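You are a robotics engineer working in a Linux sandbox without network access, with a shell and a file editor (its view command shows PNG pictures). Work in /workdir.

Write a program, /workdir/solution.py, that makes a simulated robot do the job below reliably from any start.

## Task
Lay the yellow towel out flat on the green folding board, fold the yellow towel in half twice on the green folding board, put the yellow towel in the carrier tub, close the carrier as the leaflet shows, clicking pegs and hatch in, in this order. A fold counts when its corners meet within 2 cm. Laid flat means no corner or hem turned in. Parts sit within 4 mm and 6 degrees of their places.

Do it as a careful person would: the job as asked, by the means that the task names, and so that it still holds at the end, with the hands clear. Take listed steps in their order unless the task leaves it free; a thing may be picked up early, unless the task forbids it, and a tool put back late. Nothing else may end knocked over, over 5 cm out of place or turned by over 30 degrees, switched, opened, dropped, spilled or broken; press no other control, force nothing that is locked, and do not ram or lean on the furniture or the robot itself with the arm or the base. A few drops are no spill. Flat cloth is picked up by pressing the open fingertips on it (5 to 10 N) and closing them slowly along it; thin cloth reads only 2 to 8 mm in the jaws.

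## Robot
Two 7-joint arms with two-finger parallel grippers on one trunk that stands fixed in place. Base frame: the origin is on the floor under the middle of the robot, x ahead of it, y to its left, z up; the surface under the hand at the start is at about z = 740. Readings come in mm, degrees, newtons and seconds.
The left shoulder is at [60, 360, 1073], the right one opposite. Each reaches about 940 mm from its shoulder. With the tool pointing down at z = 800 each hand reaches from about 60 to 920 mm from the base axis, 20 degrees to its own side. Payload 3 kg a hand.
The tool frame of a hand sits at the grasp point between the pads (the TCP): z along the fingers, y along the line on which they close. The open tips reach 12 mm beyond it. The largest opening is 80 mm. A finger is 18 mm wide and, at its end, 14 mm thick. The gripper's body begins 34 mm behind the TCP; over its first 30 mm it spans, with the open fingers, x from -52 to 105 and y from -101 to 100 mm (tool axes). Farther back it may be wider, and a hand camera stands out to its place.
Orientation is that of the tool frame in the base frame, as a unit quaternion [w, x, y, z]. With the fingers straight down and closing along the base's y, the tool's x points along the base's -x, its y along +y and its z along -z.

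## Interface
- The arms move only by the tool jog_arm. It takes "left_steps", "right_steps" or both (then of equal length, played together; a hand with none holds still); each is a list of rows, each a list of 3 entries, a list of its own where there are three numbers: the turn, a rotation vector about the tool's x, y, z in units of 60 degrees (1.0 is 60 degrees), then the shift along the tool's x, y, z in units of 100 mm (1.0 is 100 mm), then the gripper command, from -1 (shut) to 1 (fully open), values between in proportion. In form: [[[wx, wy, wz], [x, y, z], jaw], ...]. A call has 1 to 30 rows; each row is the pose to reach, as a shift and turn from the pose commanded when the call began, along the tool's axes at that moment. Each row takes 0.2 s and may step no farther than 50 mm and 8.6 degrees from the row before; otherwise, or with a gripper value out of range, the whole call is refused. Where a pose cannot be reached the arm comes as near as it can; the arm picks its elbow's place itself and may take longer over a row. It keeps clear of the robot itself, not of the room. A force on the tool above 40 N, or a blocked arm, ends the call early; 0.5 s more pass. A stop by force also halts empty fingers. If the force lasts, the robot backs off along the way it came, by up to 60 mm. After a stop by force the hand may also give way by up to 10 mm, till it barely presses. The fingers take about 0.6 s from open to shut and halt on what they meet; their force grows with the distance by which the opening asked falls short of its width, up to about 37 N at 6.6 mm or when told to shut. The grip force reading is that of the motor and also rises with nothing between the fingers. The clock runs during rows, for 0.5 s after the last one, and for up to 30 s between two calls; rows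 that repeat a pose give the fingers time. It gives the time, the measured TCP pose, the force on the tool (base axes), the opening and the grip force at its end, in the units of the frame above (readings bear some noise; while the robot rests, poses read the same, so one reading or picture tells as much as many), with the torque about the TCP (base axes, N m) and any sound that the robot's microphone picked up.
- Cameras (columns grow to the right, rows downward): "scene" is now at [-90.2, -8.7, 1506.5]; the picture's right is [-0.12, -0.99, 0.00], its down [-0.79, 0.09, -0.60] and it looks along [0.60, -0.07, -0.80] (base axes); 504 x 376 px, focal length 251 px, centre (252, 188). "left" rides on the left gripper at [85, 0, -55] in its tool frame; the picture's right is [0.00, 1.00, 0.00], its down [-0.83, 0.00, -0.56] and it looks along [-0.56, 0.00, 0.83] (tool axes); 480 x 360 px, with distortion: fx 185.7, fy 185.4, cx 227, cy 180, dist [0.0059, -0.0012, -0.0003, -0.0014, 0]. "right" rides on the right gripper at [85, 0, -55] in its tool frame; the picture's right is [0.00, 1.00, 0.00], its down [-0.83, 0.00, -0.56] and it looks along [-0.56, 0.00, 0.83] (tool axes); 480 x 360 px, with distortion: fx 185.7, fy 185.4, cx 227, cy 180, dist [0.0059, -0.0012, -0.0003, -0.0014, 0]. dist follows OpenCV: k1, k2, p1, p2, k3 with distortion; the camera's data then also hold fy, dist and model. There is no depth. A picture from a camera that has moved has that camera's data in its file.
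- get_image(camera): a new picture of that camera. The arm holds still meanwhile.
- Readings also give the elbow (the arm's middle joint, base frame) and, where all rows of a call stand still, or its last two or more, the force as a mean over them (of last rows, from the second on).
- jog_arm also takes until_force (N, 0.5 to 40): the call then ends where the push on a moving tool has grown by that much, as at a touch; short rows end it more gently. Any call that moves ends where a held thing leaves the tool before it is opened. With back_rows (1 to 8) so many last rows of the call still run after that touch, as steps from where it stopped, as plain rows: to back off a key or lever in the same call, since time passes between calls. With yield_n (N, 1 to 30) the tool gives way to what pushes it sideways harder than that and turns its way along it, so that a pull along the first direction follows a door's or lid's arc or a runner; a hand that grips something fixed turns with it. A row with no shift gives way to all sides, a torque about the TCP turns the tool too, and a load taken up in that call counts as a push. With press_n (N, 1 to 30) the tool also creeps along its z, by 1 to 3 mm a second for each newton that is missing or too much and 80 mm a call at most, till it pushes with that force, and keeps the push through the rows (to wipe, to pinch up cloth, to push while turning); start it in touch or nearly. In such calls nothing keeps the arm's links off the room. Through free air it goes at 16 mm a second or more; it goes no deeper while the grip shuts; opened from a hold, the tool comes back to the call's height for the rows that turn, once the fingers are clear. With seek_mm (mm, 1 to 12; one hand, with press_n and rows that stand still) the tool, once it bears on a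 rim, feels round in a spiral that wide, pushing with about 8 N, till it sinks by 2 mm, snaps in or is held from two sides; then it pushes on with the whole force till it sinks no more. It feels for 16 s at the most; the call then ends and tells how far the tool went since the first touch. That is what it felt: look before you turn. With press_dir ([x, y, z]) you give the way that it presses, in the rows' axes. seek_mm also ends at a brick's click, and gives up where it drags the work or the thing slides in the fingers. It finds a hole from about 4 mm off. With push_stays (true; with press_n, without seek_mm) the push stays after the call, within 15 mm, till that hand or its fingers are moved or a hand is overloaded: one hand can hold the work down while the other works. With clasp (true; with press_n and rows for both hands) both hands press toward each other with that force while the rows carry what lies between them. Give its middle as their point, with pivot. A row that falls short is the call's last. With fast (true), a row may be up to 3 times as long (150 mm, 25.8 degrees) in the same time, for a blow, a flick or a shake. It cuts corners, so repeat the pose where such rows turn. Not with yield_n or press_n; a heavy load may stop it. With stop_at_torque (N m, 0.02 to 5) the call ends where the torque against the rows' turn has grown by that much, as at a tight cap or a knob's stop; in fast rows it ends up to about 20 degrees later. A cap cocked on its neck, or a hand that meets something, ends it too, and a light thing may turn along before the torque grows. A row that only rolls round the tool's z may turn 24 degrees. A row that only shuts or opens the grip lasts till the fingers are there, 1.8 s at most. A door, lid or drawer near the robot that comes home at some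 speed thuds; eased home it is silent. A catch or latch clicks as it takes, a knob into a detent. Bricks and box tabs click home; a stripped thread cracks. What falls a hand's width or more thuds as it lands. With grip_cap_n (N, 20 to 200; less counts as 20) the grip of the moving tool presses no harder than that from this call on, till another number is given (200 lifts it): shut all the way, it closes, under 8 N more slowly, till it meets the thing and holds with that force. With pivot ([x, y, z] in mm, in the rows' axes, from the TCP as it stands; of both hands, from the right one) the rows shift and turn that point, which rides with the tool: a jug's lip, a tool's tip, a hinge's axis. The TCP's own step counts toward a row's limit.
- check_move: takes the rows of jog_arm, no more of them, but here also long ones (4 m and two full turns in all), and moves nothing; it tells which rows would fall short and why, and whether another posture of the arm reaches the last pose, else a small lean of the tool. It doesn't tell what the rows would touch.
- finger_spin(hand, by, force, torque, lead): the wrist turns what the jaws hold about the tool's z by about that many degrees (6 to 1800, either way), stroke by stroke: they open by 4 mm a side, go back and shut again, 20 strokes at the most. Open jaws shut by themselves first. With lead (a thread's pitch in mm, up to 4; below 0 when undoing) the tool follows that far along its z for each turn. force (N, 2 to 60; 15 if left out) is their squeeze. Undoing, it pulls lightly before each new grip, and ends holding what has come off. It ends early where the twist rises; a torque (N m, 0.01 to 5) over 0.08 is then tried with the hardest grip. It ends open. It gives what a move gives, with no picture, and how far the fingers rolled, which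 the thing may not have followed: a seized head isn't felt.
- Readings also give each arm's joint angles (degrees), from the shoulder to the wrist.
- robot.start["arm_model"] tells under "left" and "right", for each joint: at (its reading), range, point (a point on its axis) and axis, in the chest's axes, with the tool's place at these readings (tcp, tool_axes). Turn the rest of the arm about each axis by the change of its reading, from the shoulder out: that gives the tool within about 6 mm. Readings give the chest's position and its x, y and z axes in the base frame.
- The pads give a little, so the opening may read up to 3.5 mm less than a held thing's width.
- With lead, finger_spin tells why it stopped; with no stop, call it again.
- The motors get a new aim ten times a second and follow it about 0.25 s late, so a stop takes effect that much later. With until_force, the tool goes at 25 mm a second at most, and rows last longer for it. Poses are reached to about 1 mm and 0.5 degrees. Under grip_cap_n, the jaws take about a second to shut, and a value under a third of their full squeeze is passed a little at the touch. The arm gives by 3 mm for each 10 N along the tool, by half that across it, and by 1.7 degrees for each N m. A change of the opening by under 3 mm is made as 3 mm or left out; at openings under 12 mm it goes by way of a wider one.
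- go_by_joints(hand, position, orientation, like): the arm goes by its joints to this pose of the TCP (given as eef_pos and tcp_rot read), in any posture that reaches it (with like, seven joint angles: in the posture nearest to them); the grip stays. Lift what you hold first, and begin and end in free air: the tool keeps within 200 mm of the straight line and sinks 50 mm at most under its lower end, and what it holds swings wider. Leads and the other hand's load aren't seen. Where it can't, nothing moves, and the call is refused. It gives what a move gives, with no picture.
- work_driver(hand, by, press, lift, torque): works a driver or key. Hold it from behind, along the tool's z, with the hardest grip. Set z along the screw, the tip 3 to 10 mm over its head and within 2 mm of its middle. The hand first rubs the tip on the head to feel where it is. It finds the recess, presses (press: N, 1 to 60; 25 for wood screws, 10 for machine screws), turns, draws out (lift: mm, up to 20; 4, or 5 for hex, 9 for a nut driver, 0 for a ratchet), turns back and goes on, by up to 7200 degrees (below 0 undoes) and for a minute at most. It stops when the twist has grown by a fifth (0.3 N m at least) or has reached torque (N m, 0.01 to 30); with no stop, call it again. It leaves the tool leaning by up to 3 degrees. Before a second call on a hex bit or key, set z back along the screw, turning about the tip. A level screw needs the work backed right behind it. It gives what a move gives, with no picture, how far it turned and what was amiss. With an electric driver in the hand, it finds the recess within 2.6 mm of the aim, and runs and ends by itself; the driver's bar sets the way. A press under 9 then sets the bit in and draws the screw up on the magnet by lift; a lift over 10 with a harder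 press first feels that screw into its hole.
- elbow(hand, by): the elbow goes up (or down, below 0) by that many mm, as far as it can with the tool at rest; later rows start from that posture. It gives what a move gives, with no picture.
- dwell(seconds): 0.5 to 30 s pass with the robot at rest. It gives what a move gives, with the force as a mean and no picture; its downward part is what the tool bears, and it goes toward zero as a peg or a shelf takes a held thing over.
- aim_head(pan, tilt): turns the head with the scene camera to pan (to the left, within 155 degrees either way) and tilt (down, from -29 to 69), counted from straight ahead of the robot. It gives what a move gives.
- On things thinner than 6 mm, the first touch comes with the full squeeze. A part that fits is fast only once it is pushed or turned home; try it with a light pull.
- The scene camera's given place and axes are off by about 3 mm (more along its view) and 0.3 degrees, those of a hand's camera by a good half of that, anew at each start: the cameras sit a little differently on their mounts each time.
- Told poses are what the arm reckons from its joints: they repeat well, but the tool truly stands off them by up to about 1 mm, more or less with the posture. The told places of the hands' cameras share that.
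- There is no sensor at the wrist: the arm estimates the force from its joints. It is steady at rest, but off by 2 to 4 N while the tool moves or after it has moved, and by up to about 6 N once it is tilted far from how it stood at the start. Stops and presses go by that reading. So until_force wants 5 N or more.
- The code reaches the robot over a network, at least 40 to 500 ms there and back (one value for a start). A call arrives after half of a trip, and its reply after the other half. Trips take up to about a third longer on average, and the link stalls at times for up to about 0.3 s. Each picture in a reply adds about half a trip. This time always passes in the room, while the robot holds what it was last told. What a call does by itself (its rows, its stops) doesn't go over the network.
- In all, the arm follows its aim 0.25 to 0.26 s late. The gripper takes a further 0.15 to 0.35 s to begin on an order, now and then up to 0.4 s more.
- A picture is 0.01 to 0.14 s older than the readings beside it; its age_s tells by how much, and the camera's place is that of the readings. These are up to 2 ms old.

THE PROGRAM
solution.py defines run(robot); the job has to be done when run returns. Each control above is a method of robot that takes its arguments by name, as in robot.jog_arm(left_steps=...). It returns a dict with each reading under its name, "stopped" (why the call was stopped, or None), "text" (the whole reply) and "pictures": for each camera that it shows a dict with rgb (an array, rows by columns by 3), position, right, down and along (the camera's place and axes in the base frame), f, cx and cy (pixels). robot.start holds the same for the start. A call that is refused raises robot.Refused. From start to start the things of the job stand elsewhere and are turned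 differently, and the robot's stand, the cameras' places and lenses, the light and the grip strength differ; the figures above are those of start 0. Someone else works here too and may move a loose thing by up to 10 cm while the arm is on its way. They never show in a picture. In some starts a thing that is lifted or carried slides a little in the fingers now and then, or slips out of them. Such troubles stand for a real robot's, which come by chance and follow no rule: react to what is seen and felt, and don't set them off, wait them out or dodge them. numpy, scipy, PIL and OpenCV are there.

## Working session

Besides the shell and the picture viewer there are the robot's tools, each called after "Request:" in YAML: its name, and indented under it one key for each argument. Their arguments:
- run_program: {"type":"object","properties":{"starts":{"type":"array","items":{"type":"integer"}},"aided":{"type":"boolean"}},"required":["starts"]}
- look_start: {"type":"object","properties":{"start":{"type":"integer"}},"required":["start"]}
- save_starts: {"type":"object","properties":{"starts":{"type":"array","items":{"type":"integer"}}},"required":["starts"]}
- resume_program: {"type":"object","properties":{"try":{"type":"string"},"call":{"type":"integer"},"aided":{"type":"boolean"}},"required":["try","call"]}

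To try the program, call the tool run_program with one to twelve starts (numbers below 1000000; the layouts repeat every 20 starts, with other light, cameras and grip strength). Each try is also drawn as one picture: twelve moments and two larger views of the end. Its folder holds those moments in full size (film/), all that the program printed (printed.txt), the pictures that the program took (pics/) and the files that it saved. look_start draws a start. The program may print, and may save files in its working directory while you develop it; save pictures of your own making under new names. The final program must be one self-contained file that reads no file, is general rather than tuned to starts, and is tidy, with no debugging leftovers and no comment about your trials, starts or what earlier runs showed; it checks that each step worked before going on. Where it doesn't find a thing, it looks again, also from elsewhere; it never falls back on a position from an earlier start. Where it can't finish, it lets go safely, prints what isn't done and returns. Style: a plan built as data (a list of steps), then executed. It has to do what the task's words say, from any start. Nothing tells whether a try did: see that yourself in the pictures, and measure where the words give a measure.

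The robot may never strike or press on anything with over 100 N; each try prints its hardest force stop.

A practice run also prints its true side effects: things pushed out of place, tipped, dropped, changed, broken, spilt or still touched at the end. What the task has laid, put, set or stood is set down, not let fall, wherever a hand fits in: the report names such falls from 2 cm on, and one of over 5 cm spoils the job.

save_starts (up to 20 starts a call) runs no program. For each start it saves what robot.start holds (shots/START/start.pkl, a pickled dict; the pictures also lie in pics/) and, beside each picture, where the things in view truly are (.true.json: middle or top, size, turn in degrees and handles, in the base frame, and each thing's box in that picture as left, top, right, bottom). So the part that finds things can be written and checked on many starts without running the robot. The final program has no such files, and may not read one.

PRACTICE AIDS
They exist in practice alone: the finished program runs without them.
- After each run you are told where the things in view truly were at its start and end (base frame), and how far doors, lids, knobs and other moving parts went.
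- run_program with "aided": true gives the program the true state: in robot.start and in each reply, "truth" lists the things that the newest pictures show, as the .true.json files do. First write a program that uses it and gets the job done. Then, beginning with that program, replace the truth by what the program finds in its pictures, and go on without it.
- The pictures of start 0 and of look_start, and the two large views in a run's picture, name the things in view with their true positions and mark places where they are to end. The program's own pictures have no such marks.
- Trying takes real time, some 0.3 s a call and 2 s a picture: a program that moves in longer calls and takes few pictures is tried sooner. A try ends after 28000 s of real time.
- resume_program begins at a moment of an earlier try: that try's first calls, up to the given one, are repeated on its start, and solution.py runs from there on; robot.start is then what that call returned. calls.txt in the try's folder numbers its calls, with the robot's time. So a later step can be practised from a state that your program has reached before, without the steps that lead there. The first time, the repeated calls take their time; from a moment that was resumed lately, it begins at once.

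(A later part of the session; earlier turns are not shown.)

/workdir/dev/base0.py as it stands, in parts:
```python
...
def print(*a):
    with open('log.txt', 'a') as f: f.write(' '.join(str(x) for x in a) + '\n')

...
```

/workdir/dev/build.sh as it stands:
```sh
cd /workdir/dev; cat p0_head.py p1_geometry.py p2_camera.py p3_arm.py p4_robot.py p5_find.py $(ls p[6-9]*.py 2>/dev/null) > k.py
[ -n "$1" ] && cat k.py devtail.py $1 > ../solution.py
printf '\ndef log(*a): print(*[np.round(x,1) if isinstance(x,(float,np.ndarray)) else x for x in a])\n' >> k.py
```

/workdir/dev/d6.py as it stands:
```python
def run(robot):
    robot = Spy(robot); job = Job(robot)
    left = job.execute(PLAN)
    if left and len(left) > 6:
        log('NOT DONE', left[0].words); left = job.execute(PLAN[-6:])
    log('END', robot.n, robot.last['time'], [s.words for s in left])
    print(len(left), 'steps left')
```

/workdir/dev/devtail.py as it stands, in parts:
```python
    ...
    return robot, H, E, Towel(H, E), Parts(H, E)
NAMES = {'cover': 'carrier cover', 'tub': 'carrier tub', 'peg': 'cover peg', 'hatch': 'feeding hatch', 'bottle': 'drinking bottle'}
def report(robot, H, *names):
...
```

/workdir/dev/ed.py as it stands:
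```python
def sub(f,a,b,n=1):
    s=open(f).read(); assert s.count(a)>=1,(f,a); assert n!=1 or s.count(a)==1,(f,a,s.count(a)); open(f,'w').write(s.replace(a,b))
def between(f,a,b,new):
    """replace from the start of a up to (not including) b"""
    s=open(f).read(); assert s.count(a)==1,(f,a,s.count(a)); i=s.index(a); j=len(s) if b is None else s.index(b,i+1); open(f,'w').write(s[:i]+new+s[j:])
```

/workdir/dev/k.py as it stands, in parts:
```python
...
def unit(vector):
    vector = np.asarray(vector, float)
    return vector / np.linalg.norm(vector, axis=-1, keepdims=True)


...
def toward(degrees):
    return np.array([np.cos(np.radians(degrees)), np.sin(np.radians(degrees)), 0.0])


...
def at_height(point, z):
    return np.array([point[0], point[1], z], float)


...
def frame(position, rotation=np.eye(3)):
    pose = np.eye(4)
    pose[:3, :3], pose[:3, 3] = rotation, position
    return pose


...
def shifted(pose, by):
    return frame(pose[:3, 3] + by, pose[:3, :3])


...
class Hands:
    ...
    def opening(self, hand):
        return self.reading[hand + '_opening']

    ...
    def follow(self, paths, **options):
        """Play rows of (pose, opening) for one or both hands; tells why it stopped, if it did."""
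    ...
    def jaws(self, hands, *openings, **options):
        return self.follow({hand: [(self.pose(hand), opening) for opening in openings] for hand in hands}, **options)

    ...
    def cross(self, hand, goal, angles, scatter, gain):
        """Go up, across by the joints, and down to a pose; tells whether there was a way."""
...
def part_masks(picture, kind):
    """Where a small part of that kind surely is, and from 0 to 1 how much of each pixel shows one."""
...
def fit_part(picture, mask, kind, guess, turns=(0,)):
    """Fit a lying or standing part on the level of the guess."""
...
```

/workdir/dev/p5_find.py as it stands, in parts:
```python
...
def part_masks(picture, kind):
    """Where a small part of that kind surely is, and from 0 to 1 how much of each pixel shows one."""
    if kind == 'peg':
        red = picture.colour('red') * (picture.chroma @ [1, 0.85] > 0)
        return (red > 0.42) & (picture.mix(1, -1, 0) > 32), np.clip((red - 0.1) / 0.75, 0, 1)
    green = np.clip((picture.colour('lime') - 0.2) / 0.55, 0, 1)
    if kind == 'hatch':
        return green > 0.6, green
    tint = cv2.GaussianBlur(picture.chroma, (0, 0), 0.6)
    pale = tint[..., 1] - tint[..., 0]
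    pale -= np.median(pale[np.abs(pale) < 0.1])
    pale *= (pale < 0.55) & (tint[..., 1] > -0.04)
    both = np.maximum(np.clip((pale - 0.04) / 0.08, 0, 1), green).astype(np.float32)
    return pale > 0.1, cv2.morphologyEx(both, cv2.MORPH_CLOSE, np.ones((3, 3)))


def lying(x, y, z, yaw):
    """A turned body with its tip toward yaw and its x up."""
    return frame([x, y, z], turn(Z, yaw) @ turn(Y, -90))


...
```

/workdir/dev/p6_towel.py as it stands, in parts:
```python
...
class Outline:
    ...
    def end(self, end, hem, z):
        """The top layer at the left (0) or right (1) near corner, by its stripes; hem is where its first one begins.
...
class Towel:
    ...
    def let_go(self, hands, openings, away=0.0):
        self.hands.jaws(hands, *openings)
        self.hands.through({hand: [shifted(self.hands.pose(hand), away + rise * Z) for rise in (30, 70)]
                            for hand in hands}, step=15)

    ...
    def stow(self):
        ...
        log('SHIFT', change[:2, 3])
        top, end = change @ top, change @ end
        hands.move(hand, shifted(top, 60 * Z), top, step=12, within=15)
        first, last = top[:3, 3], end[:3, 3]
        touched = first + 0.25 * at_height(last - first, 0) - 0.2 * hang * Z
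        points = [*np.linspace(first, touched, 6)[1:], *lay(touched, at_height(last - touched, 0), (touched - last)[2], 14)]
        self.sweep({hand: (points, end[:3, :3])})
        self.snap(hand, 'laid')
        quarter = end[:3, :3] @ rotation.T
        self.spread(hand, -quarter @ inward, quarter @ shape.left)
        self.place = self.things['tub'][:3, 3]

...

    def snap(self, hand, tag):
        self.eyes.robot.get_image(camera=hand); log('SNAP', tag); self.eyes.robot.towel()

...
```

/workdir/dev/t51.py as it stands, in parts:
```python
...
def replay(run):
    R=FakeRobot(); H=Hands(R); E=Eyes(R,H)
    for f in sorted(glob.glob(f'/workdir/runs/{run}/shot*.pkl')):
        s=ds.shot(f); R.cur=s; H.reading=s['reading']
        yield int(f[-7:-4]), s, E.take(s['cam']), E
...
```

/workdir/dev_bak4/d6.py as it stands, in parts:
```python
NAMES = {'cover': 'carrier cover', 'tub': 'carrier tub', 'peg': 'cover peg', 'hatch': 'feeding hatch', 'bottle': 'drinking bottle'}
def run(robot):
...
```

View /workdir/v/a.png

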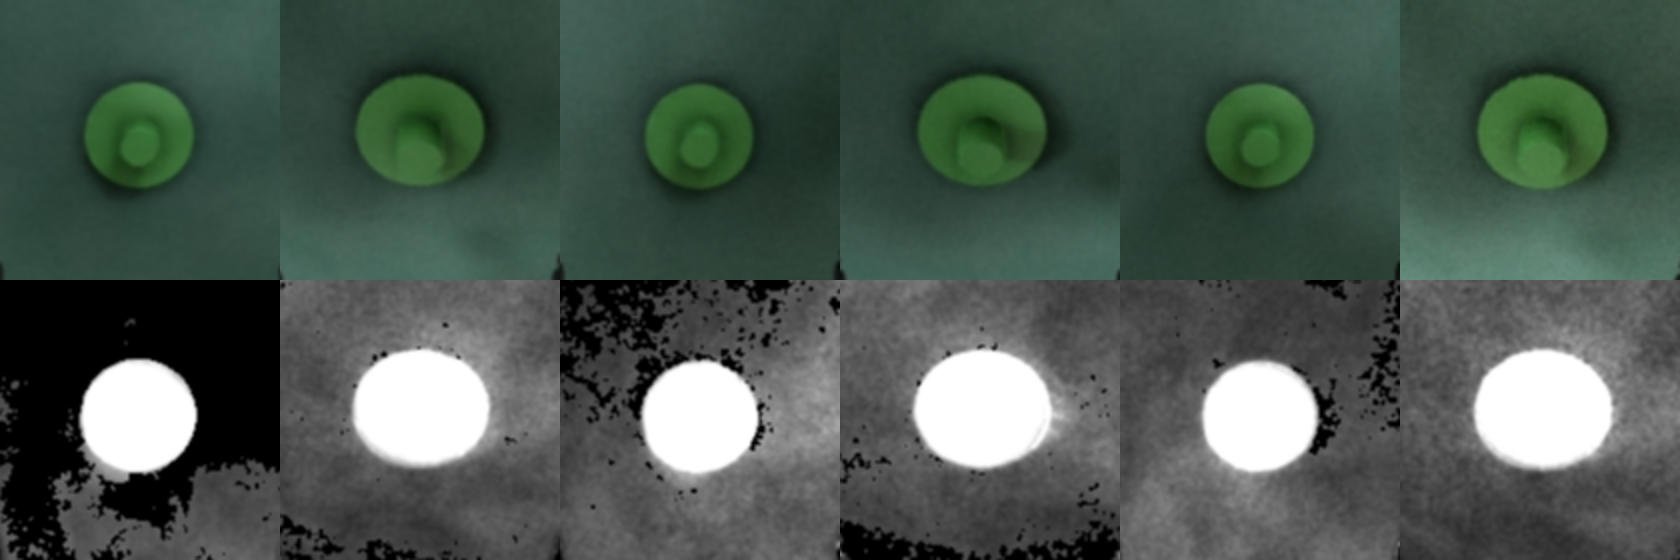

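```bash
cd /workdir/dev; cat > t91.py <<'EOF'
from t51 import *
import cv2, collections
R=collections.defaultdict(list)
for run in sys.argv[1:]:
    for n,s,pic,E in replay(run):
        T=[t for t in s['truth'] or [] if t['name']=='feeding hatch' and 'centre' in t]
        if not T or s['cam']=='scene' or pic.opening<79: continue
        t=T[0]; c=np.array(t['centre'])
        if np.linalg.norm(pic.position-c)>215 or c[2]>800 or t.get('tilt',0)>5: continue
        core,mask=part_masks(pic,'hatch'); b=-pic.chroma[...,1]
        true=frame([c[0],c[1],c[2]+5.7]); out=[]
        for i,m in enumerate((mask,np.minimum(mask,np.clip((b-0.2)/0.35,0,1)),np.minimum(mask,np.clip((b-0.25)/0.3,0,1)),np.minimum(mask,np.clip((b-0.3)/0.3,0,1)))):
            pose,sc=fit_part(pic,m,'hatch',true); e=(pose-true)[:2,3]
            R[c[2]<773,i].append([*e,sc]); out+=[e.round(1),round(sc,2)]
        if c[2]<773: print(run,n,*out)
for k in sorted(R): a=np.array(R[k]); print(k,len(a),'rms',np.sqrt((a[:,:2]**2).sum(1).mean()).round(2),'score',a[:,2].mean().round(2),a[:,2].min().round(2))
EOF
python3 t91.py 063_start162 063_start165 063_start174 061_start125 063_start157 063_start161 063_start166 063_start171 062_start123 062_start124 062_start149
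```

```text
063_start162 338 [ 0.3 -1.5] 0.85 [ 0.3 -1.7] 0.93 [ 0.5 -1.7] 0.94 [ 0.8 -1.7] 0.97
063_start162 345 [0.5 1.7] 0.75 [0.6 0.8] 0.91 [0.7 0.9] 0.93 [0.6 0.8] 0.95
063_start162 373 [ 0.4 -0.9] 0.75 [ 1. -1.] 0.89 [ 0.9 -1. ] 0.91 [ 1. -1.] 0.93
063_start162 377 [0.8 1.3] 0.75 [0.8 0.8] 0.9 [0.8 0.7] 0.92 [0.7 0.7] 0.94
063_start165 324 [ 0.1 -1.4] 0.76 [ 0.6 -1.4] 0.91 [ 0.6 -1.4] 0.93 [ 0.6 -1.6] 0.96
063_start165 331 [0.5 1.5] 0.76 [1. 1.] 0.88 [0.6 0.9] 0.91 [1.  0.9] 0.94
063_start174 320 [-2.   0.2] 0.87 [-1.5 -0.2] 0.93 [-1.5 -0.1] 0.94 [-1.  -0.3] 0.96
063_start174 327 [0.3 0.8] 0.74 [ 1. -0.] 0.87 [ 1. -0.] 0.9 [ 1.2 -0.3] 0.92
061_start125 366 [-4. -0.] 0.74 [-3.   0.2] 0.87 [-3.   0.4] 0.9 [-2.8  0.3] 0.92
061_start125 370 [-3.1  3.8] 0.74 [-2.7  2.9] 0.89 [-3.1  2.8] 0.92 [-2.8  2.9] 0.95
(np.False_, 0) 30 rms 1.29 score 0.81 0.0
(np.False_, 1) 30 rms 1.28 score 0.81 0.0
(np.False_, 2) 30 rms 1.3 score 0.81 0.0
(np.False_, 3) 30 rms 1.3 score 0.8 0.0
(np.True_, 0) 10 rms 2.39 score 0.77 0.74
(np.True_, 1) 10 rms 1.99 score 0.9 0.87
(np.True_, 2) 10 rms 2.01 score 0.92 0.9
(np.True_, 3) 10 rms 1.97 score 0.94 0.92
```

```bash
cd /workdir/dev; cat > /tmp/e.py <<'EOF'
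from ed import *
sub('p5_find.py', """    if kind == 'hatch':
        return green > 0.6, green
""", """    if kind == 'hatch':
        green = np.minimum(green, np.clip(-picture.chroma[..., 1] / 0.3 - 1, 0, 1))
        return green > 0.6, green
""")
between('p6_towel.py', "        quarter = end[:3, :3] @ rotation.T", "    def snap(self", '''        self.spread(hand, unit(at_height(last - first, 0)))
        self.snap(hand, 'free')
        self.place = self.things['tub'][:3, 3]

    def spread(self, hand, out):
        """Open the jaws with the inner finger holding the stack down, so that the gathered edges fall outward."""
        hands = self.hands
        hands.jaws([hand], *[0] * 6, press_n=5)
        pose, shut = hands.pose(hand), hands.opening(hand)
        openings = [*np.linspace(shut + 4, 55, 10), 55, 55, 55]
        hands.follow({hand: [(shifted(pose, out * (opening - shut) / 2), opening) for opening in openings]}, press_n=5)
        self.let_go([hand], [55])

''')
EOF
PYTHONPATH=. python3 /tmp/e.py; sh build.sh d6.py; cat > t92.py <<'EOF'
from t51 import *
for run in sys.argv[1:]:
    for n,s,pic,E in replay(run):
        T=[t for t in s['truth'] or [] if t['name']=='drinking bottle' and 'centre' in t]
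        if not T or s['cam']=='scene' or pic.opening<79 or n<280: continue
        t=T[0]; c=np.array(t['centre'])
        if np.linalg.norm(pic.position-c)>215 or c[2]>775: continue
        core,mask=part_masks(pic,'bottle')
        best=max((fit_part(pic,mask,'bottle',lying(*(c[:2]-14*toward(y)[:2]),c[2],y)) for y in (t['yaw']+90,t['yaw']-90,t['yaw'],t['yaw']+180)),key=lambda f:f[1])
        pose,sc=best; ax=-pose[:3,2]; e=pose[:3,3]+14*ax-c
        print(run,n,'board' if c[2]>765 else 'table','ax',round(e@ax,1),'lat',round(e@np.cross(Z,ax),1),'score',round(sc,2),'view along',round(unit(c-pic.position)@ax,2))
EOF
python3 t92.py 063_start1{57,33,60,61,62,65,66,71,74,76,79} 062_start1{24,38,41,46,47,49,55}
```

```text
063_start157 292 table ax 2.2 lat 0.1 score 0.92 view along -0.23
063_start157 319 table ax 0.6 lat 0.1 score 0.9 view along -0.01
063_start157 323 table ax -4.8 lat -0.3 score 0.96 view along 0.85
063_start133 376 table ax -1.6 lat 1.3 score 0.84 view along 0.36
063_start133 380 table ax 3.3 lat 1.0 score 0.91 view along 0.86
063_start160 323 table ax -0.5 lat -0.4 score 0.91 view along -0.12
063_start160 331 table ax 0.5 lat 0.6 score 0.89 view along 0.44
063_start160 347 board ax -2.1 lat 1.2 score 0.86 view along 0.09
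063_start160 354 board ax -0.3 lat 0.0 score 0.9 view along 0.1
063_start161 313 table ax -3.2 lat -0.1 score 0.88 view along -0.41
063_start161 317 table ax 1.2 lat 0.1 score 0.7 view along 0.59
063_start161 321 table ax -3.4 lat 0.2 score 0.92 view along 0.0
063_start161 325 table ax -2.8 lat 0.6 score 0.93 view along -0.15
063_start161 334 table ax -3.2 lat 0.4 score 0.93 view along -0.15
063_start161 338 table ax 1.1 lat 0.5 score 0.92 view along 0.87
063_start162 400 table ax -0.2 lat -0.1 score 0.87 view along -0.2
063_start162 404 table ax -5.2 lat 0.2 score 0.89 view along 0.56
063_start162 420 board ax -0.5 lat 1.3 score 0.7 view along -0.18
063_start162 424 board ax -7.2 lat 0.8 score 0.7 view along 0.86
063_start162 451 board ax -0.9 lat 1.1 score 0.72 view along -0.15
063_start162 455 board ax 3.9 lat 1.1 score 0.66 view along -0.43
063_start162 471 board ax -1.1 lat 0.2 score 0.8 view along -0.2
063_start162 475 board ax 0.8 lat -0.2 score 0.83 view along 0.86
063_start165 352 table ax -0.1 lat -1.2 score 0.91 view along -0.13
063_start165 356 table ax -5.2 lat -0.4 score 0.88 view along 0.55
063_start165 372 board ax -0.1 lat 0.7 score 0.73 view along -0.18
063_start165 376 board ax -3.4 lat 1.0 score 0.74 view along 0.85
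063_start166 335 table ax -0.3 lat -0.7 score 0.92 view along 0.29
063_start166 339 table ax -4.8 lat 0.3 score 0.89 view along -0.73
063_start166 355 board ax -0.1 lat -0.4 score 0.77 view along 0.33
063_start166 362 board ax -0.2 lat 1.4 score 0.81 view along 0.86
063_start171 345 table ax -1.3 lat -2.5 score 0.93 view along 0.28
063_start171 349 table ax -3.9 lat -0.5 score 0.95 view along -0.41
063_start171 365 board ax 1.8 lat -0.3 score 0.69 view along -0.17
063_start171 372 board ax -1.7 lat -0.5 score 0.83 view along 0.85
063_start174 349 table ax -3.5 lat 0.1 score 0.96 view along 0.15
063_start174 353 table ax 1.3 lat 0.2 score 0.86 view along 0.86
063_start176 339 table ax 0.8 lat 0.7 score 0.92 view along 0.03
063_start176 343 table ax 0.8 lat 1.0 score 0.93 view along 0.03
063_start176 367 board ax -0.9 lat -1.2 score 0.72 view along 0.23
063_start176 374 board ax 0.0 lat 0.3 score 0.82 view along 0.09
063_start179 352 table ax -5.0 lat 1.0 score 0.95 view along 0.3
063_start179 356 table ax 1.2 lat 1.4 score 0.95 view along 0.86
062_start124 335 table ax -3.2 lat -1.0 score 0.89 view along -0.41
062_start124 339 table ax 0.9 lat -0.8 score 0.82 view along 0.36
062_start124 355 board ax -1.6 lat 0.1 score 0.87 view along 0.31
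062_start124 362 board ax 1.3 lat -0.8 score 0.84 view along 0.86
062_start138 338 table ax -4.8 lat 2.5 score 0.93 view along 0.1
062_start138 342 table ax -4.2 lat 1.6 score 0.96 view along -0.14
062_start141 337 table ax -4.3 lat 0.0 score 0.93 view along -0.42
062_start141 341 table ax -0.8 lat -1.2 score 0.89 view along 0.45
062_start141 358 board ax -0.8 lat -0.6 score 0.77 view along 0.33
062_start141 365 board ax -0.3 lat 1.0 score 0.83 view along 0.85
062_start146 344 table ax 0.4 lat -2.1 score 0.91 view along 0.31
062_start146 348 table ax -4.0 lat -0.4 score 0.88 view along -0.72
062_start146 364 board ax -1.7 lat -0.8 score 0.71 view along 0.34
062_start146 371 board ax 0.1 lat -0.2 score 0.85 view along 0.87
062_start147 329 table ax 0.0 lat 0.0 score 0.0 view along 0.8
062_start147 349 table ax -1.8 lat -0.5 score 0.88 view along -0.22
062_start147 353 table ax -0.2 lat 0.5 score 0.93 view along 0.25
062_start147 369 board ax 1.7 lat 0.3 score 0.7 view along -0.08
062_start147 373 board ax 25.2 lat -0.4 score 0.66 view along -0.85
062_start149 307 table ax -0.9 lat -1.6 score 0.91 view along -0.09
062_start149 314 table ax -1.8 lat -1.9 score 0.86 view along -0.27
062_start155 395 table ax -1.2 lat -1.2 score 0.91 view along 0.07
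062_start155 399 table ax -4.7 lat -1.1 score 0.92 view along -0.49
062_start155 415 board ax 0.4 lat 1.0 score 0.76 view along -0.16
062_start155 422 board ax -3.3 lat -0.2 score 0.84 view along 0.11
```

```bash
cd /workdir; cp -r dev dev_bak8; cat dev/build.sh; wc -l dev/p*.py; cat dev/devtail.py; cat dev/d6.py; cat dev/p0_head.py dev/p1_geometry.py dev/p2_camera.py
```

```text
cd /workdir/dev; cat p0_head.py p1_geometry.py p2_camera.py p3_arm.py p4_robot.py p5_find.py $(ls p[6-9]*.py 2>/dev/null) > k.py
[ -n "$1" ] && cat k.py devtail.py $1 > ../solution.py
printf '\ndef log(*a): print(*[np.round(x,1) if isinstance(x,(float,np.ndarray)) else x for x in a])\n' >> k.py
    76 dev/p0_head.py
    85 dev/p1_geometry.py
   219 dev/p2_camera.py
   128 dev/p3_arm.py
   266 dev/p4_robot.py
   279 dev/p5_find.py
   526 dev/p6_towel.py
   371 dev/p7_parts.py
    85 dev/p8_plan.py
  2035 total


# ================================================================ development only
import pickle, time, traceback, builtins
def log(*a):
    with open('log.txt', 'a') as f:
        f.write(' '.join(np.array2string(x, precision=1, suppress_small=True, max_line_width=300, separator=',').replace(' ', '').replace('\n', '') if isinstance(x, np.ndarray) else f'{x:.1f}' if isinstance(x, float) else str(x) for x in a) + '\n')
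class Spy:
    def __init__(s, robot):
        s.r, s.start, s.Refused, s.n, s.last, s.truth = robot, robot.start, robot.Refused, 0, robot.start, robot.start.get('truth')
    def __getattr__(s, name):
        def call(**kw):
            s.n += 1
            try:
                r = getattr(s.r, name)(**kw)
            except s.Refused as e:
                log(f'#{s.n}', name, 'REFUSED', str(e)[:200], np.round(kw.get('like', 0)).astype(int)); raise
            if name == 'get_image':
                if 'truth' in r: s.truth = r['truth']
                p = dict(r['pictures'][kw['camera']]); p['rgb'] = cv2.imencode('.png', p['rgb'])[1]
                pickle.dump(dict(cam=kw['camera'], pic=p, truth=r.get('truth'), reading={k: v for k, v in s.last.items() if k not in ('pictures', 'truth', 'text')}), open(f'shot{s.n:03d}.pkl', 'wb'))
                log(f'#{s.n} picture', kw['camera'])
            elif 'time' in r:
                s.last = r
                hs = [kw['hand']] if 'hand' in kw else [h for h in HANDS if h + '_steps' in kw]
                extra = {k: v for k, v in kw.items() if k not in ('left_steps', 'right_steps', 'hand', 'position', 'orientation', 'like')}
                for h in hs:
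                    log(f'#{s.n} t{r["time"]:.0f}', name[:3], h[0], np.array(r[h + '_eef_pos']), 'F', np.array(r[h + '_contact_force']).round().astype(int), 'op', r[h + '_opening'], 'g', round(r[h + '_gripper_force']), 'J', np.round(r[h + '_joint angles']).astype(int), ('like %s' % np.round(kw['like']).astype(int).tolist()) if 'like' in kw and np.abs(np.array(kw['like']) - r[h + '_joint angles']).max() > 8 else '', extra or '')
                for l in r['text'].split('\n'):
                    if not l.startswith(('left_', 'right_', 'chest', 'head', 'time', 'left joints', 'right joints', 'truth', 'stops so far')): log('    |', l[:260])
            return r
        return call
    def true(s, name):
        t = [x for x in s.truth or [] if x['name'] == name]
        t = [x for x in t if 'centre' in x] or [dict(x, centre=x['top']) for x in t]
        return t or [x for x in s.start.get('truth') or [] if x['name'] == name and 'centre' in x]
    def towel(s):
        t = [x for x in s.truth or [] if x['name'] == 'yellow towel' and 'own_corners' in x]
        if t:
            C = np.array(t[0]['own_corners']); d = lambda i, j: round(float(np.linalg.norm((C[i] - C[j])[:2])), 1)
            g = max(d(i, j) for i in range(4) for j in range(4)); I = lambda v: v.round().astype(int)
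            if g < 80: log('   TRUE4 BL', I(C[1]), 'TL', I(C[2] - C[1]), 'TR', I(C[3] - C[1]), 'BR', I(C[0] - C[1]), 'GAP', g)
            elif d(1, 2) < 80: log('   TRUE2 B', I(C[[1, 0], :2]), 'T-B', I((C[[2, 3]] - C[[1, 0]])[:, :2]))
            else: log('   TRUE1', I(C[[2, 3, 0, 1], :2]), 'z', C[2, 2], t[0]['top_z'], t[0]['lies_open'] * 100)
MODEL = {'left': {'at': [4.62, 5.75, 3.71, 122.81, -0.43, 51.37, 8.68], 'range': [[-164.0, 164.0], [-99.0, 99.0], [-164.0, 164.0], [6.0, 174.0], [-164.0, 164.0], [-33.0, 179.0], [-209.0, 119.0]], 'point': [[60.0, 360.0, 0.0], [60.0, 360.0, 0.0], [91.6, 357.4, 314.4], [172.8, 345.5, 306.2], [520.6, 293.5, 131.4], [520.6, 293.5, 131.4], [607.8, 280.3, 24.5]], 'axis': [[0.0, 0.0, -1.0], [0.0806, 0.9967, 0.0], [-0.0999, 0.0081, -0.995], [0.1447, 0.9895, -0.0065], [-0.7732, 0.1172, 0.6232], [0.1494, 0.9888, -0.0006], [-0.0013, 0.0008, 1.0]], 'slides': [False, False, False, False, False, False, False], 'tcp': [607.9, 280.2, -75.5], 'tool_axes': [[-1.0, -0.0015, -0.0013], [-0.0015, 1.0, -0.0008], [0.0013, -0.0008, -1.0]]}, 'right': {'at': [15.6, 4.52, 5.15, 116.25, -0.47, 59.26, 20.98], 'range': [[-164.0, 164.0], [-99.0, 99.0], [-164.0, 164.0], [6.0, 174.0], [-164.0, 164.0], [-33.0, 179.0], [-209.0, 119.0]], 'point': [[60.0, -360.0, 0.0], [60.0, -360.0, 0.0], [84.0, -353.3, 315.0], [160.9, -324.1, 308.6], [508.6, -191.5, 183.1], [508.6, -191.5, 183.1], [590.8, -160.0, 76.1]], 'axis': [[0.0, 0.0, 1.0], [-0.2689, 0.9632, 0.0], [0.0758, 0.0212, 0.9969], [-0.3541, 0.9352, 0.0071], [0.8025, 0.3077, -0.5113], [-0.358, 0.9337, 0.0], [-0.0001, -0.0001, -1.0]], 'slides': [False, False, False, False, False, False, False], 'tcp': [590.8, -160.0, -23.9], 'tool_axes': [[-1.0, 0.0, 0.0001], [0.0, 1.0, -0.0001], [-0.0001, -0.0001, -1.0]]}}
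def resumed(robot):
    """Hands etc. for a resumed try; things from the truth."""
    robot = Spy(robot)
    r = robot.dwell(seconds=0.5); robot.start = dict(r, arm_model=MODEL)
    H = Hands(robot); E = Eyes(robot, H)
    for h in HANDS: H.grip[h] = min(80, max(0, round(H.opening(h))))
    return robot, H, E, Towel(H, E), Parts(H, E)
NAMES = {'cover': 'carrier cover', 'tub': 'carrier tub', 'peg': 'cover peg', 'hatch': 'feeding hatch', 'bottle': 'drinking bottle'}
def report(robot, H, *names):
    for n in names:
        log('   TRUE', n, *[np.round(t['centre']).astype(int) for t in robot.true(NAMES[kind_of(n)])])
def run(robot):
    robot = Spy(robot); job = Job(robot)
    left = job.execute(PLAN)
    if left and len(left) > 6:
        log('NOT DONE', left[0].words); left = job.execute(PLAN[-6:])
    log('END', robot.n, robot.last['time'], [s.words for s in left])
    print(len(left), 'steps left')
"""Fold the towel twice, lay it in the tub and close the carrier as the leaflet shows.

Lengths are in mm, angles in degrees, forces in newtons; poses are 4 x 4 frames.
"""
import collections
import itertools

import cv2
import numpy as np
from scipy.optimize import least_squares, minimize
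from scipy.spatial.transform import Rotation

X, Y, Z = np.eye(3)
LEFT, RIGHT = HANDS = ('left', 'right')
SIDE = {LEFT: 1, RIGHT: -1}
OTHER = {LEFT: RIGHT, RIGHT: LEFT}

# The robot.
TIP = 12.0
OPEN = 80.0
CAMERA_AT = np.array([85.0, 0.0, -55.0])
CAMERA_LEAN = 34.2
PAD_MIDDLE = (0.4, 5.0, 1.9)
ELBOW_RANGE = (32.0, 166.0)
JOINT_ROOM = 22.0
OTHER_SHOULDER_ROOM = 275.0
NEAR_SINGULAR = 0.04
POSTURES = ((0, 15, 0, 120, 0, 50, -45), (45, 25, -55, 120, 25, 50, -45), (-45, 25, 55, 120, -25, 50, -45),
            (-45, 10, 55, 155, 140, -10, -130), (25, 10, -45, 158, -125, -10, 90), (-25, 75, 60, 55, -65, 75, -90),
            (-60, 8, 50, 160, -140, 0, -60), (60, 8, -50, 160, 140, 0, -100), (-94, -14, 85, 159, -142, -25, -50),
            (-85, 19, 99, 160, 134, -27, 50), (-102, 68, 88, 154, -85, 68, -132))
NO_LOAD = np.empty((0, 4))
CRUISE = 900.0

# The large things: each frame lies in the middle of the underside, with x along the table's depth once in place.
LARGE = ('board', 'tub', 'cover')
BLOCKS = ('peg-block', 'bottle-block')
TABLE = 740.0
BOARD_TOP = TABLE + 16
PLATE = 73.0
SEAT = 53.0
COVER_LEVELS = (TABLE, BOARD_TOP, TABLE + SEAT)
SHEET = (420.0, 300.0)
SHEET_LEAN = 28.0

# The small parts are turned bodies, as (z, radius); each frame lies in the middle of what the jaws take.
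PROFILES = {
    'peg': ((-26.5, 2.5), (-24.5, 4), (-8.5, 4), (-8.5, 10), (8.5, 10)),
    'hatch': ((-19.5, 23), (-12.7, 23), (-12.7, 28), (-9.7, 28), (-9.7, 10), (8, 10)),
    'bottle': ((-60, 3), (-43, 3), (-43, 13), (-32, 13), (-32, 17), (32, 17)),
}
RADII = {'peg': 10.0, 'hatch': 10.0, 'bottle': 17.0}

# Boxes that hold each thing, by two corners.
SHAPES = {
    'board': [((-150, -205, 0), (150, 205, 16))],
    'tub': [((-128, -98, 0), (128, 98, 62)), ((-159, -16, 38), (159, 16, 53))],
    'cover': [((-128, -98, 0), (128, 98, PLATE)), ((-132, -102, 0), (132, 102, 13)),
              ((-159, -16, 0), (159, 16, 8.5)), ((-7, -35, PLATE), (7, 35, 110))],
    'leaflet': [((0, -210, -45), (300, 210, 1)), ((140, -210, -90), (300, 210, 0))],
    'peg-block': [((-50, -28, 0), (50, 28, 22))],
    'bottle-block': [((-70, -32, 0), (70, 32, 22)), ((-52, -18, 0), (52, 18, 34))],
    'peg': [((-10, -10, -8.5), (10, 10, 8.5)), ((-4, -4, -26.5), (4, 4, 0))],
    'hatch': [((-26, -26, -19.5), (26, 26, -8)), ((-10, -10, -8), (10, 10, 8))],
    'bottle': [((-17, -17, -43), (17, 17, 32)), ((-4, -4, -60), (4, 4, 0))],
}

# Colours as log(red / green), log(blue / green) under white light.
COLOURS = {'red': (1.0, -0.7), 'blue': (-0.62, 0.33), 'lime': (-0.66, -0.72), 'green': (-0.39, -0.13),
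           'wood': (0.2, -0.42), 'yellow': (0.28, -1.2), 'pale': (-0.115, 0.07)}


class Trouble(Exception):
    """A try at a step did not work."""


# ---------------------------------------------------------------- geometry

def unit(vector):
    vector = np.asarray(vector, float)
    return vector / np.linalg.norm(vector, axis=-1, keepdims=True)


def turn(axis, degrees):
    return Rotation.from_rotvec(unit(axis) * np.radians(degrees)).as_matrix()


def heading(vector):
    return np.degrees(np.arctan2(vector[1], vector[0]))


def toward(degrees):
    return np.array([np.cos(np.radians(degrees)), np.sin(np.radians(degrees)), 0.0])


def wrap(degrees, period=360):
    return (degrees + period / 2) % period - period / 2


def at_height(point, z):
    return np.array([point[0], point[1], z], float)


def span(a, b):
    """Level distance between two points."""
    return float(np.hypot(a[0] - b[0], a[1] - b[1]))


def tool(yaw=0.0, pitch=0.0, roll=0.0):
    """Fingers down with the camera behind them, facing yaw; pitch points them forward."""
    return turn(Z, yaw) @ turn(Y, -pitch) @ turn(X, roll) @ np.diag([-1.0, 1.0, -1.0])


def frame(position, rotation=np.eye(3)):
    pose = np.eye(4)
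    pose[:3, :3], pose[:3, 3] = rotation, position
    return pose


def level(x, y, z, yaw):
    return frame([x, y, z], turn(Z, yaw))


def shifted(pose, by):
    return frame(pose[:3, 3] + by, pose[:3, :3])


def backed(pose, distance):
    return shifted(pose, -distance * pose[:3, 2])


def carry(pose, points):
    """Points of a frame, in the frame above it."""
    return np.asarray(points, float) @ pose[:3, :3].T + pose[:3, 3]


def rotation_vectors(matrices):
    """Axis times angle, in radians, for many rotations."""
    axes = (matrices - matrices.transpose(0, 2, 1))[:, [2, 0, 1], [1, 2, 0]]
    sines = np.linalg.norm(axes, axis=1) + 1e-12
    return axes * (np.arctan2(sines, np.trace(matrices, axis1=1, axis2=2) - 1) / sines)[:, None]


def angle_between(a, b):
    return np.degrees(Rotation.from_matrix(a[:3, :3].T @ b[:3, :3]).magnitude())


def blend(a, b, share):
    swing = Rotation.from_matrix(a[:3, :3].T @ b[:3, :3]).as_rotvec()
    return frame(a[:3, 3] + (b[:3, 3] - a[:3, 3]) * share,
                 a[:3, :3] @ Rotation.from_rotvec(swing * share).as_matrix())


def lattice(*values):
    return np.array(list(itertools.product(*values)), float)


def kind_of(name):
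    return name.split()[0]


# ---------------------------------------------------------------- pictures

class Picture:
    """One picture with its camera, white-balanced, and with the hand's own parts masked."""

    def __init__(self, raw, white=None, hand=None, opening=OPEN):
        self.position = np.array(raw['position'], float)
        self.axes = unit([raw['right'], raw['down'], raw['along']])
        self.lens = np.array([[raw['f'], 0, raw['cx']], [0, raw.get('fy', raw['f']), raw['cy']], [0, 0, 1]], float)
        self.distortion = np.array(raw.get('dist', np.zeros(5)), float)
        self.hand, self.opening = hand, opening
        self.rgb = np.asarray(raw['rgb'], np.float32) + 4
        self.seen = np.ones(self.rgb.shape[:2], bool)
        self.white = self.table_tint() if white is None else white
        self.rgb /= self.white.astype(np.float32)
        self.light = self.rgb.mean(2)
        soft = np.log(cv2.GaussianBlur(self.rgb, (0, 0), 0.7))
        self.chroma = np.dstack([soft[..., 0] - soft[..., 1], soft[..., 2] - soft[..., 1]])

    def project(self, points):
        local = (np.asarray(points, float) - self.position) @ self.axes.T
        x, y = np.moveaxis(np.clip(local[..., :2] / np.maximum(local[..., 2:], 1), -3, 3), -1, 0)
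        k1, k2, p1, p2, _ = self.distortion
        square = x * x + y * y
        radial = 1 + square * (k1 + square * k2)
        bent = np.stack([x * radial + 2 * p1 * x * y + p2 * (square + 2 * x * x),
                         y * radial + 2 * p2 * x * y + p1 * (square + 2 * y * y)], -1)
        return bent * np.diag(self.lens)[:2] + self.lens[:2, 2]

    def rays(self, pixels):
        flat = cv2.undistortPoints(np.asarray(pixels, float).reshape(-1, 1, 2), self.lens, self.distortion)[:, 0]
        return flat @ self.axes[:2] + self.axes[2]

    def on_level(self, pixels, z):
        rays = self.rays(pixels)
        return self.position + rays * (z - self.position[2]) / np.minimum(rays[:, 2:], -1e-3)

    def sample(self, layer, points):
        """A layer's values at a two-dimensional array of points; NaN where they are not seen."""
        pixels = self.project(points).astype(np.float32)
        return cv2.remap(np.where(self.seen, layer, np.nan).astype(np.float32), pixels[..., 0], pixels[..., 1],
                         cv2.INTER_LINEAR, borderValue=np.nan)

    def table_tint(self):
        """The colour cast, from the grey table."""
        spots = lattice(np.arange(300, 860, 8), np.arange(-560, 560, 8), [TABLE])[None]
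        colours = np.stack([self.sample(self.rgb[..., band], spots)[0] for band in range(3)], 1)
        colours = colours[(colours.min(1) > 50) & (colours.max(1) < 256)]
        tints, tint = np.log(colours / colours[:, 1:2]), np.zeros(3)
        for radius in (0.45, 0.25, 0.12, 0.07):
            near = tints[np.linalg.norm(tints - tint, axis=1) < radius]
            tint = np.median(near, 0) if len(near) else tint
        return np.exp(tint)

    def colour(self, name):
        """How fully each pixel has one of the things' colours: 0 for grey and other hues, about 1 for it."""
        sample = np.array(COLOURS[name])
        along = self.chroma @ sample / (sample @ sample)
        across = np.abs(self.chroma @ [-sample[1], sample[0]]) / (sample @ sample)
        return np.where(across < 0.1 + 0.28 * along, along, 0).clip(0, None)

    def mix(self, *weights):
        return self.rgb @ np.array(weights, np.float32)

    def cover_up(self, points, grow):
        """The pixels within the outline of some points."""
        mask = np.zeros(self.seen.shape, np.uint8)
        local = (points - self.position) @ self.axes.T
        points = points[np.abs(local[:, :2]).max(1) < 3 * local[:, 2]]
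        if len(points):
            cv2.fillConvexPoly(mask, cv2.convexHull(self.project(points).round().astype(np.int32)), 1)
        return cv2.dilate(mask, np.ones((2 * grow + 1,) * 2, np.uint8)) > 0

    def mask_hand(self):
        half = self.opening / 2
        parts = [lattice([-15, 15], [-102, 102], [-34, -50])]
        for side in (-1, 1):
            parts.append(lattice([-9, 9], side * (half + np.array([0, 14])), [-6, TIP]))
            parts.append(np.vstack([lattice([-10, 10], side * (half + np.array([6, 15])), [-3]),
                                    lattice([-12, 12], side * (half + np.array([8, 27])), [-24, -34])]))
        for part in parts:
            self.seen &= ~self.cover_up(carry(self.hand, part), 3)

    def place_by_pads(self):
        """Where in the tool frame the camera sits, by the two black finger pads; None if they are unclear."""
        system, target = np.zeros((3, 3)), np.zeros(3)
        for side in (-1, 1):
            pad = np.array(PAD_MIDDLE) * [1, side, 1] + [0, side * self.opening / 2, 0]
            u, v = self.project(carry(self.hand, pad)).round().astype(int)
            patch = self.light[v - 36:v + 37, u - 30:u + 31]
            black = np.median(patch[30:43, 24:37])
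            _, labels = cv2.connectedComponents((patch < black + 22).astype(np.uint8))
            blob = cv2.morphologyEx((labels == labels[36, 30]).astype(np.uint8), cv2.MORPH_CLOSE, np.ones((7, 7)))
            rim = cv2.dilate(blob, np.ones((7, 7))) > cv2.dilate(blob, np.ones((5, 5)))
            if not 900 < blob.sum() < 1500 or np.percentile(patch[rim], 10) < black + 32:
                return None
            around = cv2.blur(patch * rim, (13, 13)) / np.maximum(cv2.blur(rim.astype(np.float32), (13, 13)), 1e-3)
            weight = np.clip((around - patch) / np.maximum(around - black, 1), 0, 1) * cv2.dilate(blob, np.ones((5, 5)))
            moments = cv2.moments(np.maximum(weight, cv2.erode(blob, np.ones((5, 5)))).astype(np.float32))
            middle = [u - 30 + moments['m10'] / moments['m00'], v - 36 + moments['m01'] / moments['m00']]
            ray = unit(self.rays(middle)[0] @ self.hand[:3, :3])
            system += np.eye(3) - np.outer(ray, ray)
            target += pad - ray * (ray @ pad)
        return np.linalg.solve(system, target)

    def patches(self, mask, z, lengths, widths):
        """Patches of a mask laid on a level, within ranges of size, as frames with x along them; largest first."""
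        count, labels = cv2.connectedComponents((mask & self.seen).astype(np.uint8))
        found = []
        for label in 1 + np.flatnonzero(np.bincount(labels.ravel(), minlength=count)[1:] >= 4):
            points = self.on_level(np.argwhere(labels == label)[:, ::-1], z)
            (x, y), (length, width), yaw = cv2.minAreaRect(points[:, :2].astype(np.float32))
            if length < width:
                length, width, yaw = width, length, yaw + 90
            pixel = np.linalg.norm([x, y, z] - self.position) / self.lens[0, 0]
            if (lengths[0] < length + pixel < lengths[1] and widths[0] < width + pixel < widths[1]
                    and 230 < x < 1100 and abs(y) < 750):
                found.append((len(points) * pixel ** 2, level(x, y, z, wrap(yaw, 180))))
        return [pose for _, pose in sorted(found, key=lambda patch: -patch[0])]


def rectangle(half_x, half_y, z, pitch, middle=(0, 0), corner=0.0, outward=1):
    """Points along a rectangle's sides, each with its normal: rows of x, y, z, nx, ny, nz."""
    rows = []
    for normal, depth, half in ((X, half_x, half_y), (-X, half_x, half_y), (Y, half_y, half_x), (-Y, half_y, half_x)):
        count = max(int(2 * (half - corner) / pitch), 1)
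        for along in ((np.arange(count) + 0.5) / count * 2 - 1) * max(half - corner, 0):
            rows.append([*(normal * depth + np.cross(Z, normal) * along + [*middle, z]), *(outward * normal)])
    return np.array(rows)


def circle(x, radius, z, count, outward=1):
    normals = np.array([toward(angle) for angle in np.arange(count) * 360 / count])
    return np.hstack([normals * radius + [x, 0, z], outward * normals])


def fit_edges(picture, layer, edges, pose, reaches, free=(0, 1, 5), wall=0.0):
    """Move a pose till the model's edges lie where the layer falls most steeply along their normals.

    free picks from the shifts along and the turns about the base's axes. Where a wall of that height faces
    the camera, its foot counts as the edge. Gives the pose and the share of the edges in view that agree.
    """
    agree = 0.0
    for reach in reaches:
        points, normals = carry(pose, edges[:, :3]), edges[:, 3:] @ pose[:3, :3].T
        points -= np.outer(((points - picture.position) * normals).sum(1) < 0, wall * pose[:3, 2])
        sight = points - picture.position
        pixel = max(np.median(sight @ picture.axes[2]), 40) / picture.lens[0, 0]
        steps = np.arange(-reach - pixel, reach + 1.2 * pixel, pixel / 3)
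        profiles = picture.sample(layer, points[:, None] + steps[None, :, None] * normals[:, None])
        used = np.isfinite(profiles).all(1)
        if used.sum() < max(8, len(edges) / 10):
            return pose, 0.0
        points, normals, sight = points[used], normals[used], sight[used]
        fall = profiles[used, :-4] - profiles[used, 4:]
        strength = fall.max(1)
        near = np.abs(np.arange(fall.shape[1]) - fall.argmax(1)[:, None]) <= 6
        peak = np.clip(fall - strength[:, None] / 2, 0, None) * near + 1e-9
        offsets = peak @ steps[2:-2] / peak.sum(1)
        weights = np.clip(strength / max(np.percentile(strength, 70), 1e-6), 0.02, 1)
        lean = normals - np.outer((normals * sight).sum(1) / (sight @ pose[:3, 2]), pose[:3, 2])
        effect = np.hstack([lean, np.cross(points - pose[:3, 3], lean) / 100])[:, list(free)]
        change, miss = np.zeros(len(free)), offsets
        for width in np.geomspace(reach, 0.6 * pixel, 6):
            trust = weights / (1 + (miss / width) ** 2) ** 2
            change = np.linalg.solve(effect.T * trust @ effect + 0.02 * np.eye(len(free)), effect.T * trust @ offsets)
            miss = offsets - effect @ change
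        twist = np.zeros(6)
        twist[list(free)] = change
        pose = frame(pose[:3, 3] + twist[:3], Rotation.from_rotvec(twist[3:] / 100).as_matrix() @ pose[:3, :3])
        agree = float(np.mean((np.abs(miss) < max(pixel, 0.9)) & (weights > 0.25)))
    return pose, agree


def fit_shape(picture, mask, profile, place, guesses, steps):
    """Fit a turned body, given as (z, radius) along its axis, to a soft mask.

    place makes its pose from some numbers, which are tried from each guess. Gives the pose and the overlap.
    """
    ring = np.array([toward(angle) for angle in range(0, 360, 18)])
    rings = np.array([ring * radius + z * Z for z, radius in profile])
    pixels = np.vstack([picture.project(carry(place(guess), rings)).reshape(-1, 2) for guess in guesses])
    slack = 4 + 0.15 * np.ptp(pixels, axis=0).max()
    low, high = (pixels.min(0) - slack).astype(int), (pixels.max(0) + slack).astype(int)
    if (high - low).max() > 400:
        return place(guesses[0]), 0.0
    seen, observed = (cv2.warpAffine(layer.astype(np.float32), np.hstack([np.eye(2), -low[:, None]]), (high - low).tolist())
                      for layer in (picture.seen, mask * picture.seen))
    seen = seen > 0
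    if not observed.any():
        return place(guesses[0]), 0.0
    zoom = int(np.clip(200 / (high - low).max(), 2, 6))

    def draw(numbers):
        outline = ((picture.project(carry(place(numbers), rings)) - low + 0.5) * zoom - 0.5) * 16
        canvas = np.zeros(np.array(seen.shape) * zoom, np.uint8)
        for pair in zip(outline, outline[1:]):
            cv2.fillConvexPoly(canvas, cv2.convexHull(np.vstack(pair).astype(np.int32)), 255, shift=4)
        small = cv2.resize(canvas, seen.shape[::-1], interpolation=cv2.INTER_AREA).astype(np.float32)
        return cv2.GaussianBlur(small / 255, (0, 0), 1.0)

    def misfit(numbers):
        return float((np.abs(draw(numbers) - observed) ** 2)[seen].sum())

    def descend(numbers, scale, rounds):
        simplex = np.vstack([numbers, numbers + np.diag(steps) * scale])
        result = minimize(misfit, numbers, method='Nelder-Mead', options={'initial_simplex': simplex, 'maxfev': rounds})
        return result.fun, result.x

    starts = sorted((np.array(guess, float) for guess in guesses), key=misfit)[:3]
    _, best = min((descend(start, 1, 40) for start in starts), key=lambda result: result[0])
    _, best = descend(best, 0.3, 90)
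    drawn = draw(best)
    shown = (drawn * seen).sum() / max(drawn.sum(), 1)
    near = seen & (cv2.dilate(drawn, np.ones((2 * int(slack / 2) + 1,) * 2)) > 0.3)
    overlap = np.minimum(drawn, observed)[near].sum() / max(np.maximum(drawn, observed)[near].sum(), 1)
    return place(best), float(overlap * shown ** 0.4)
```

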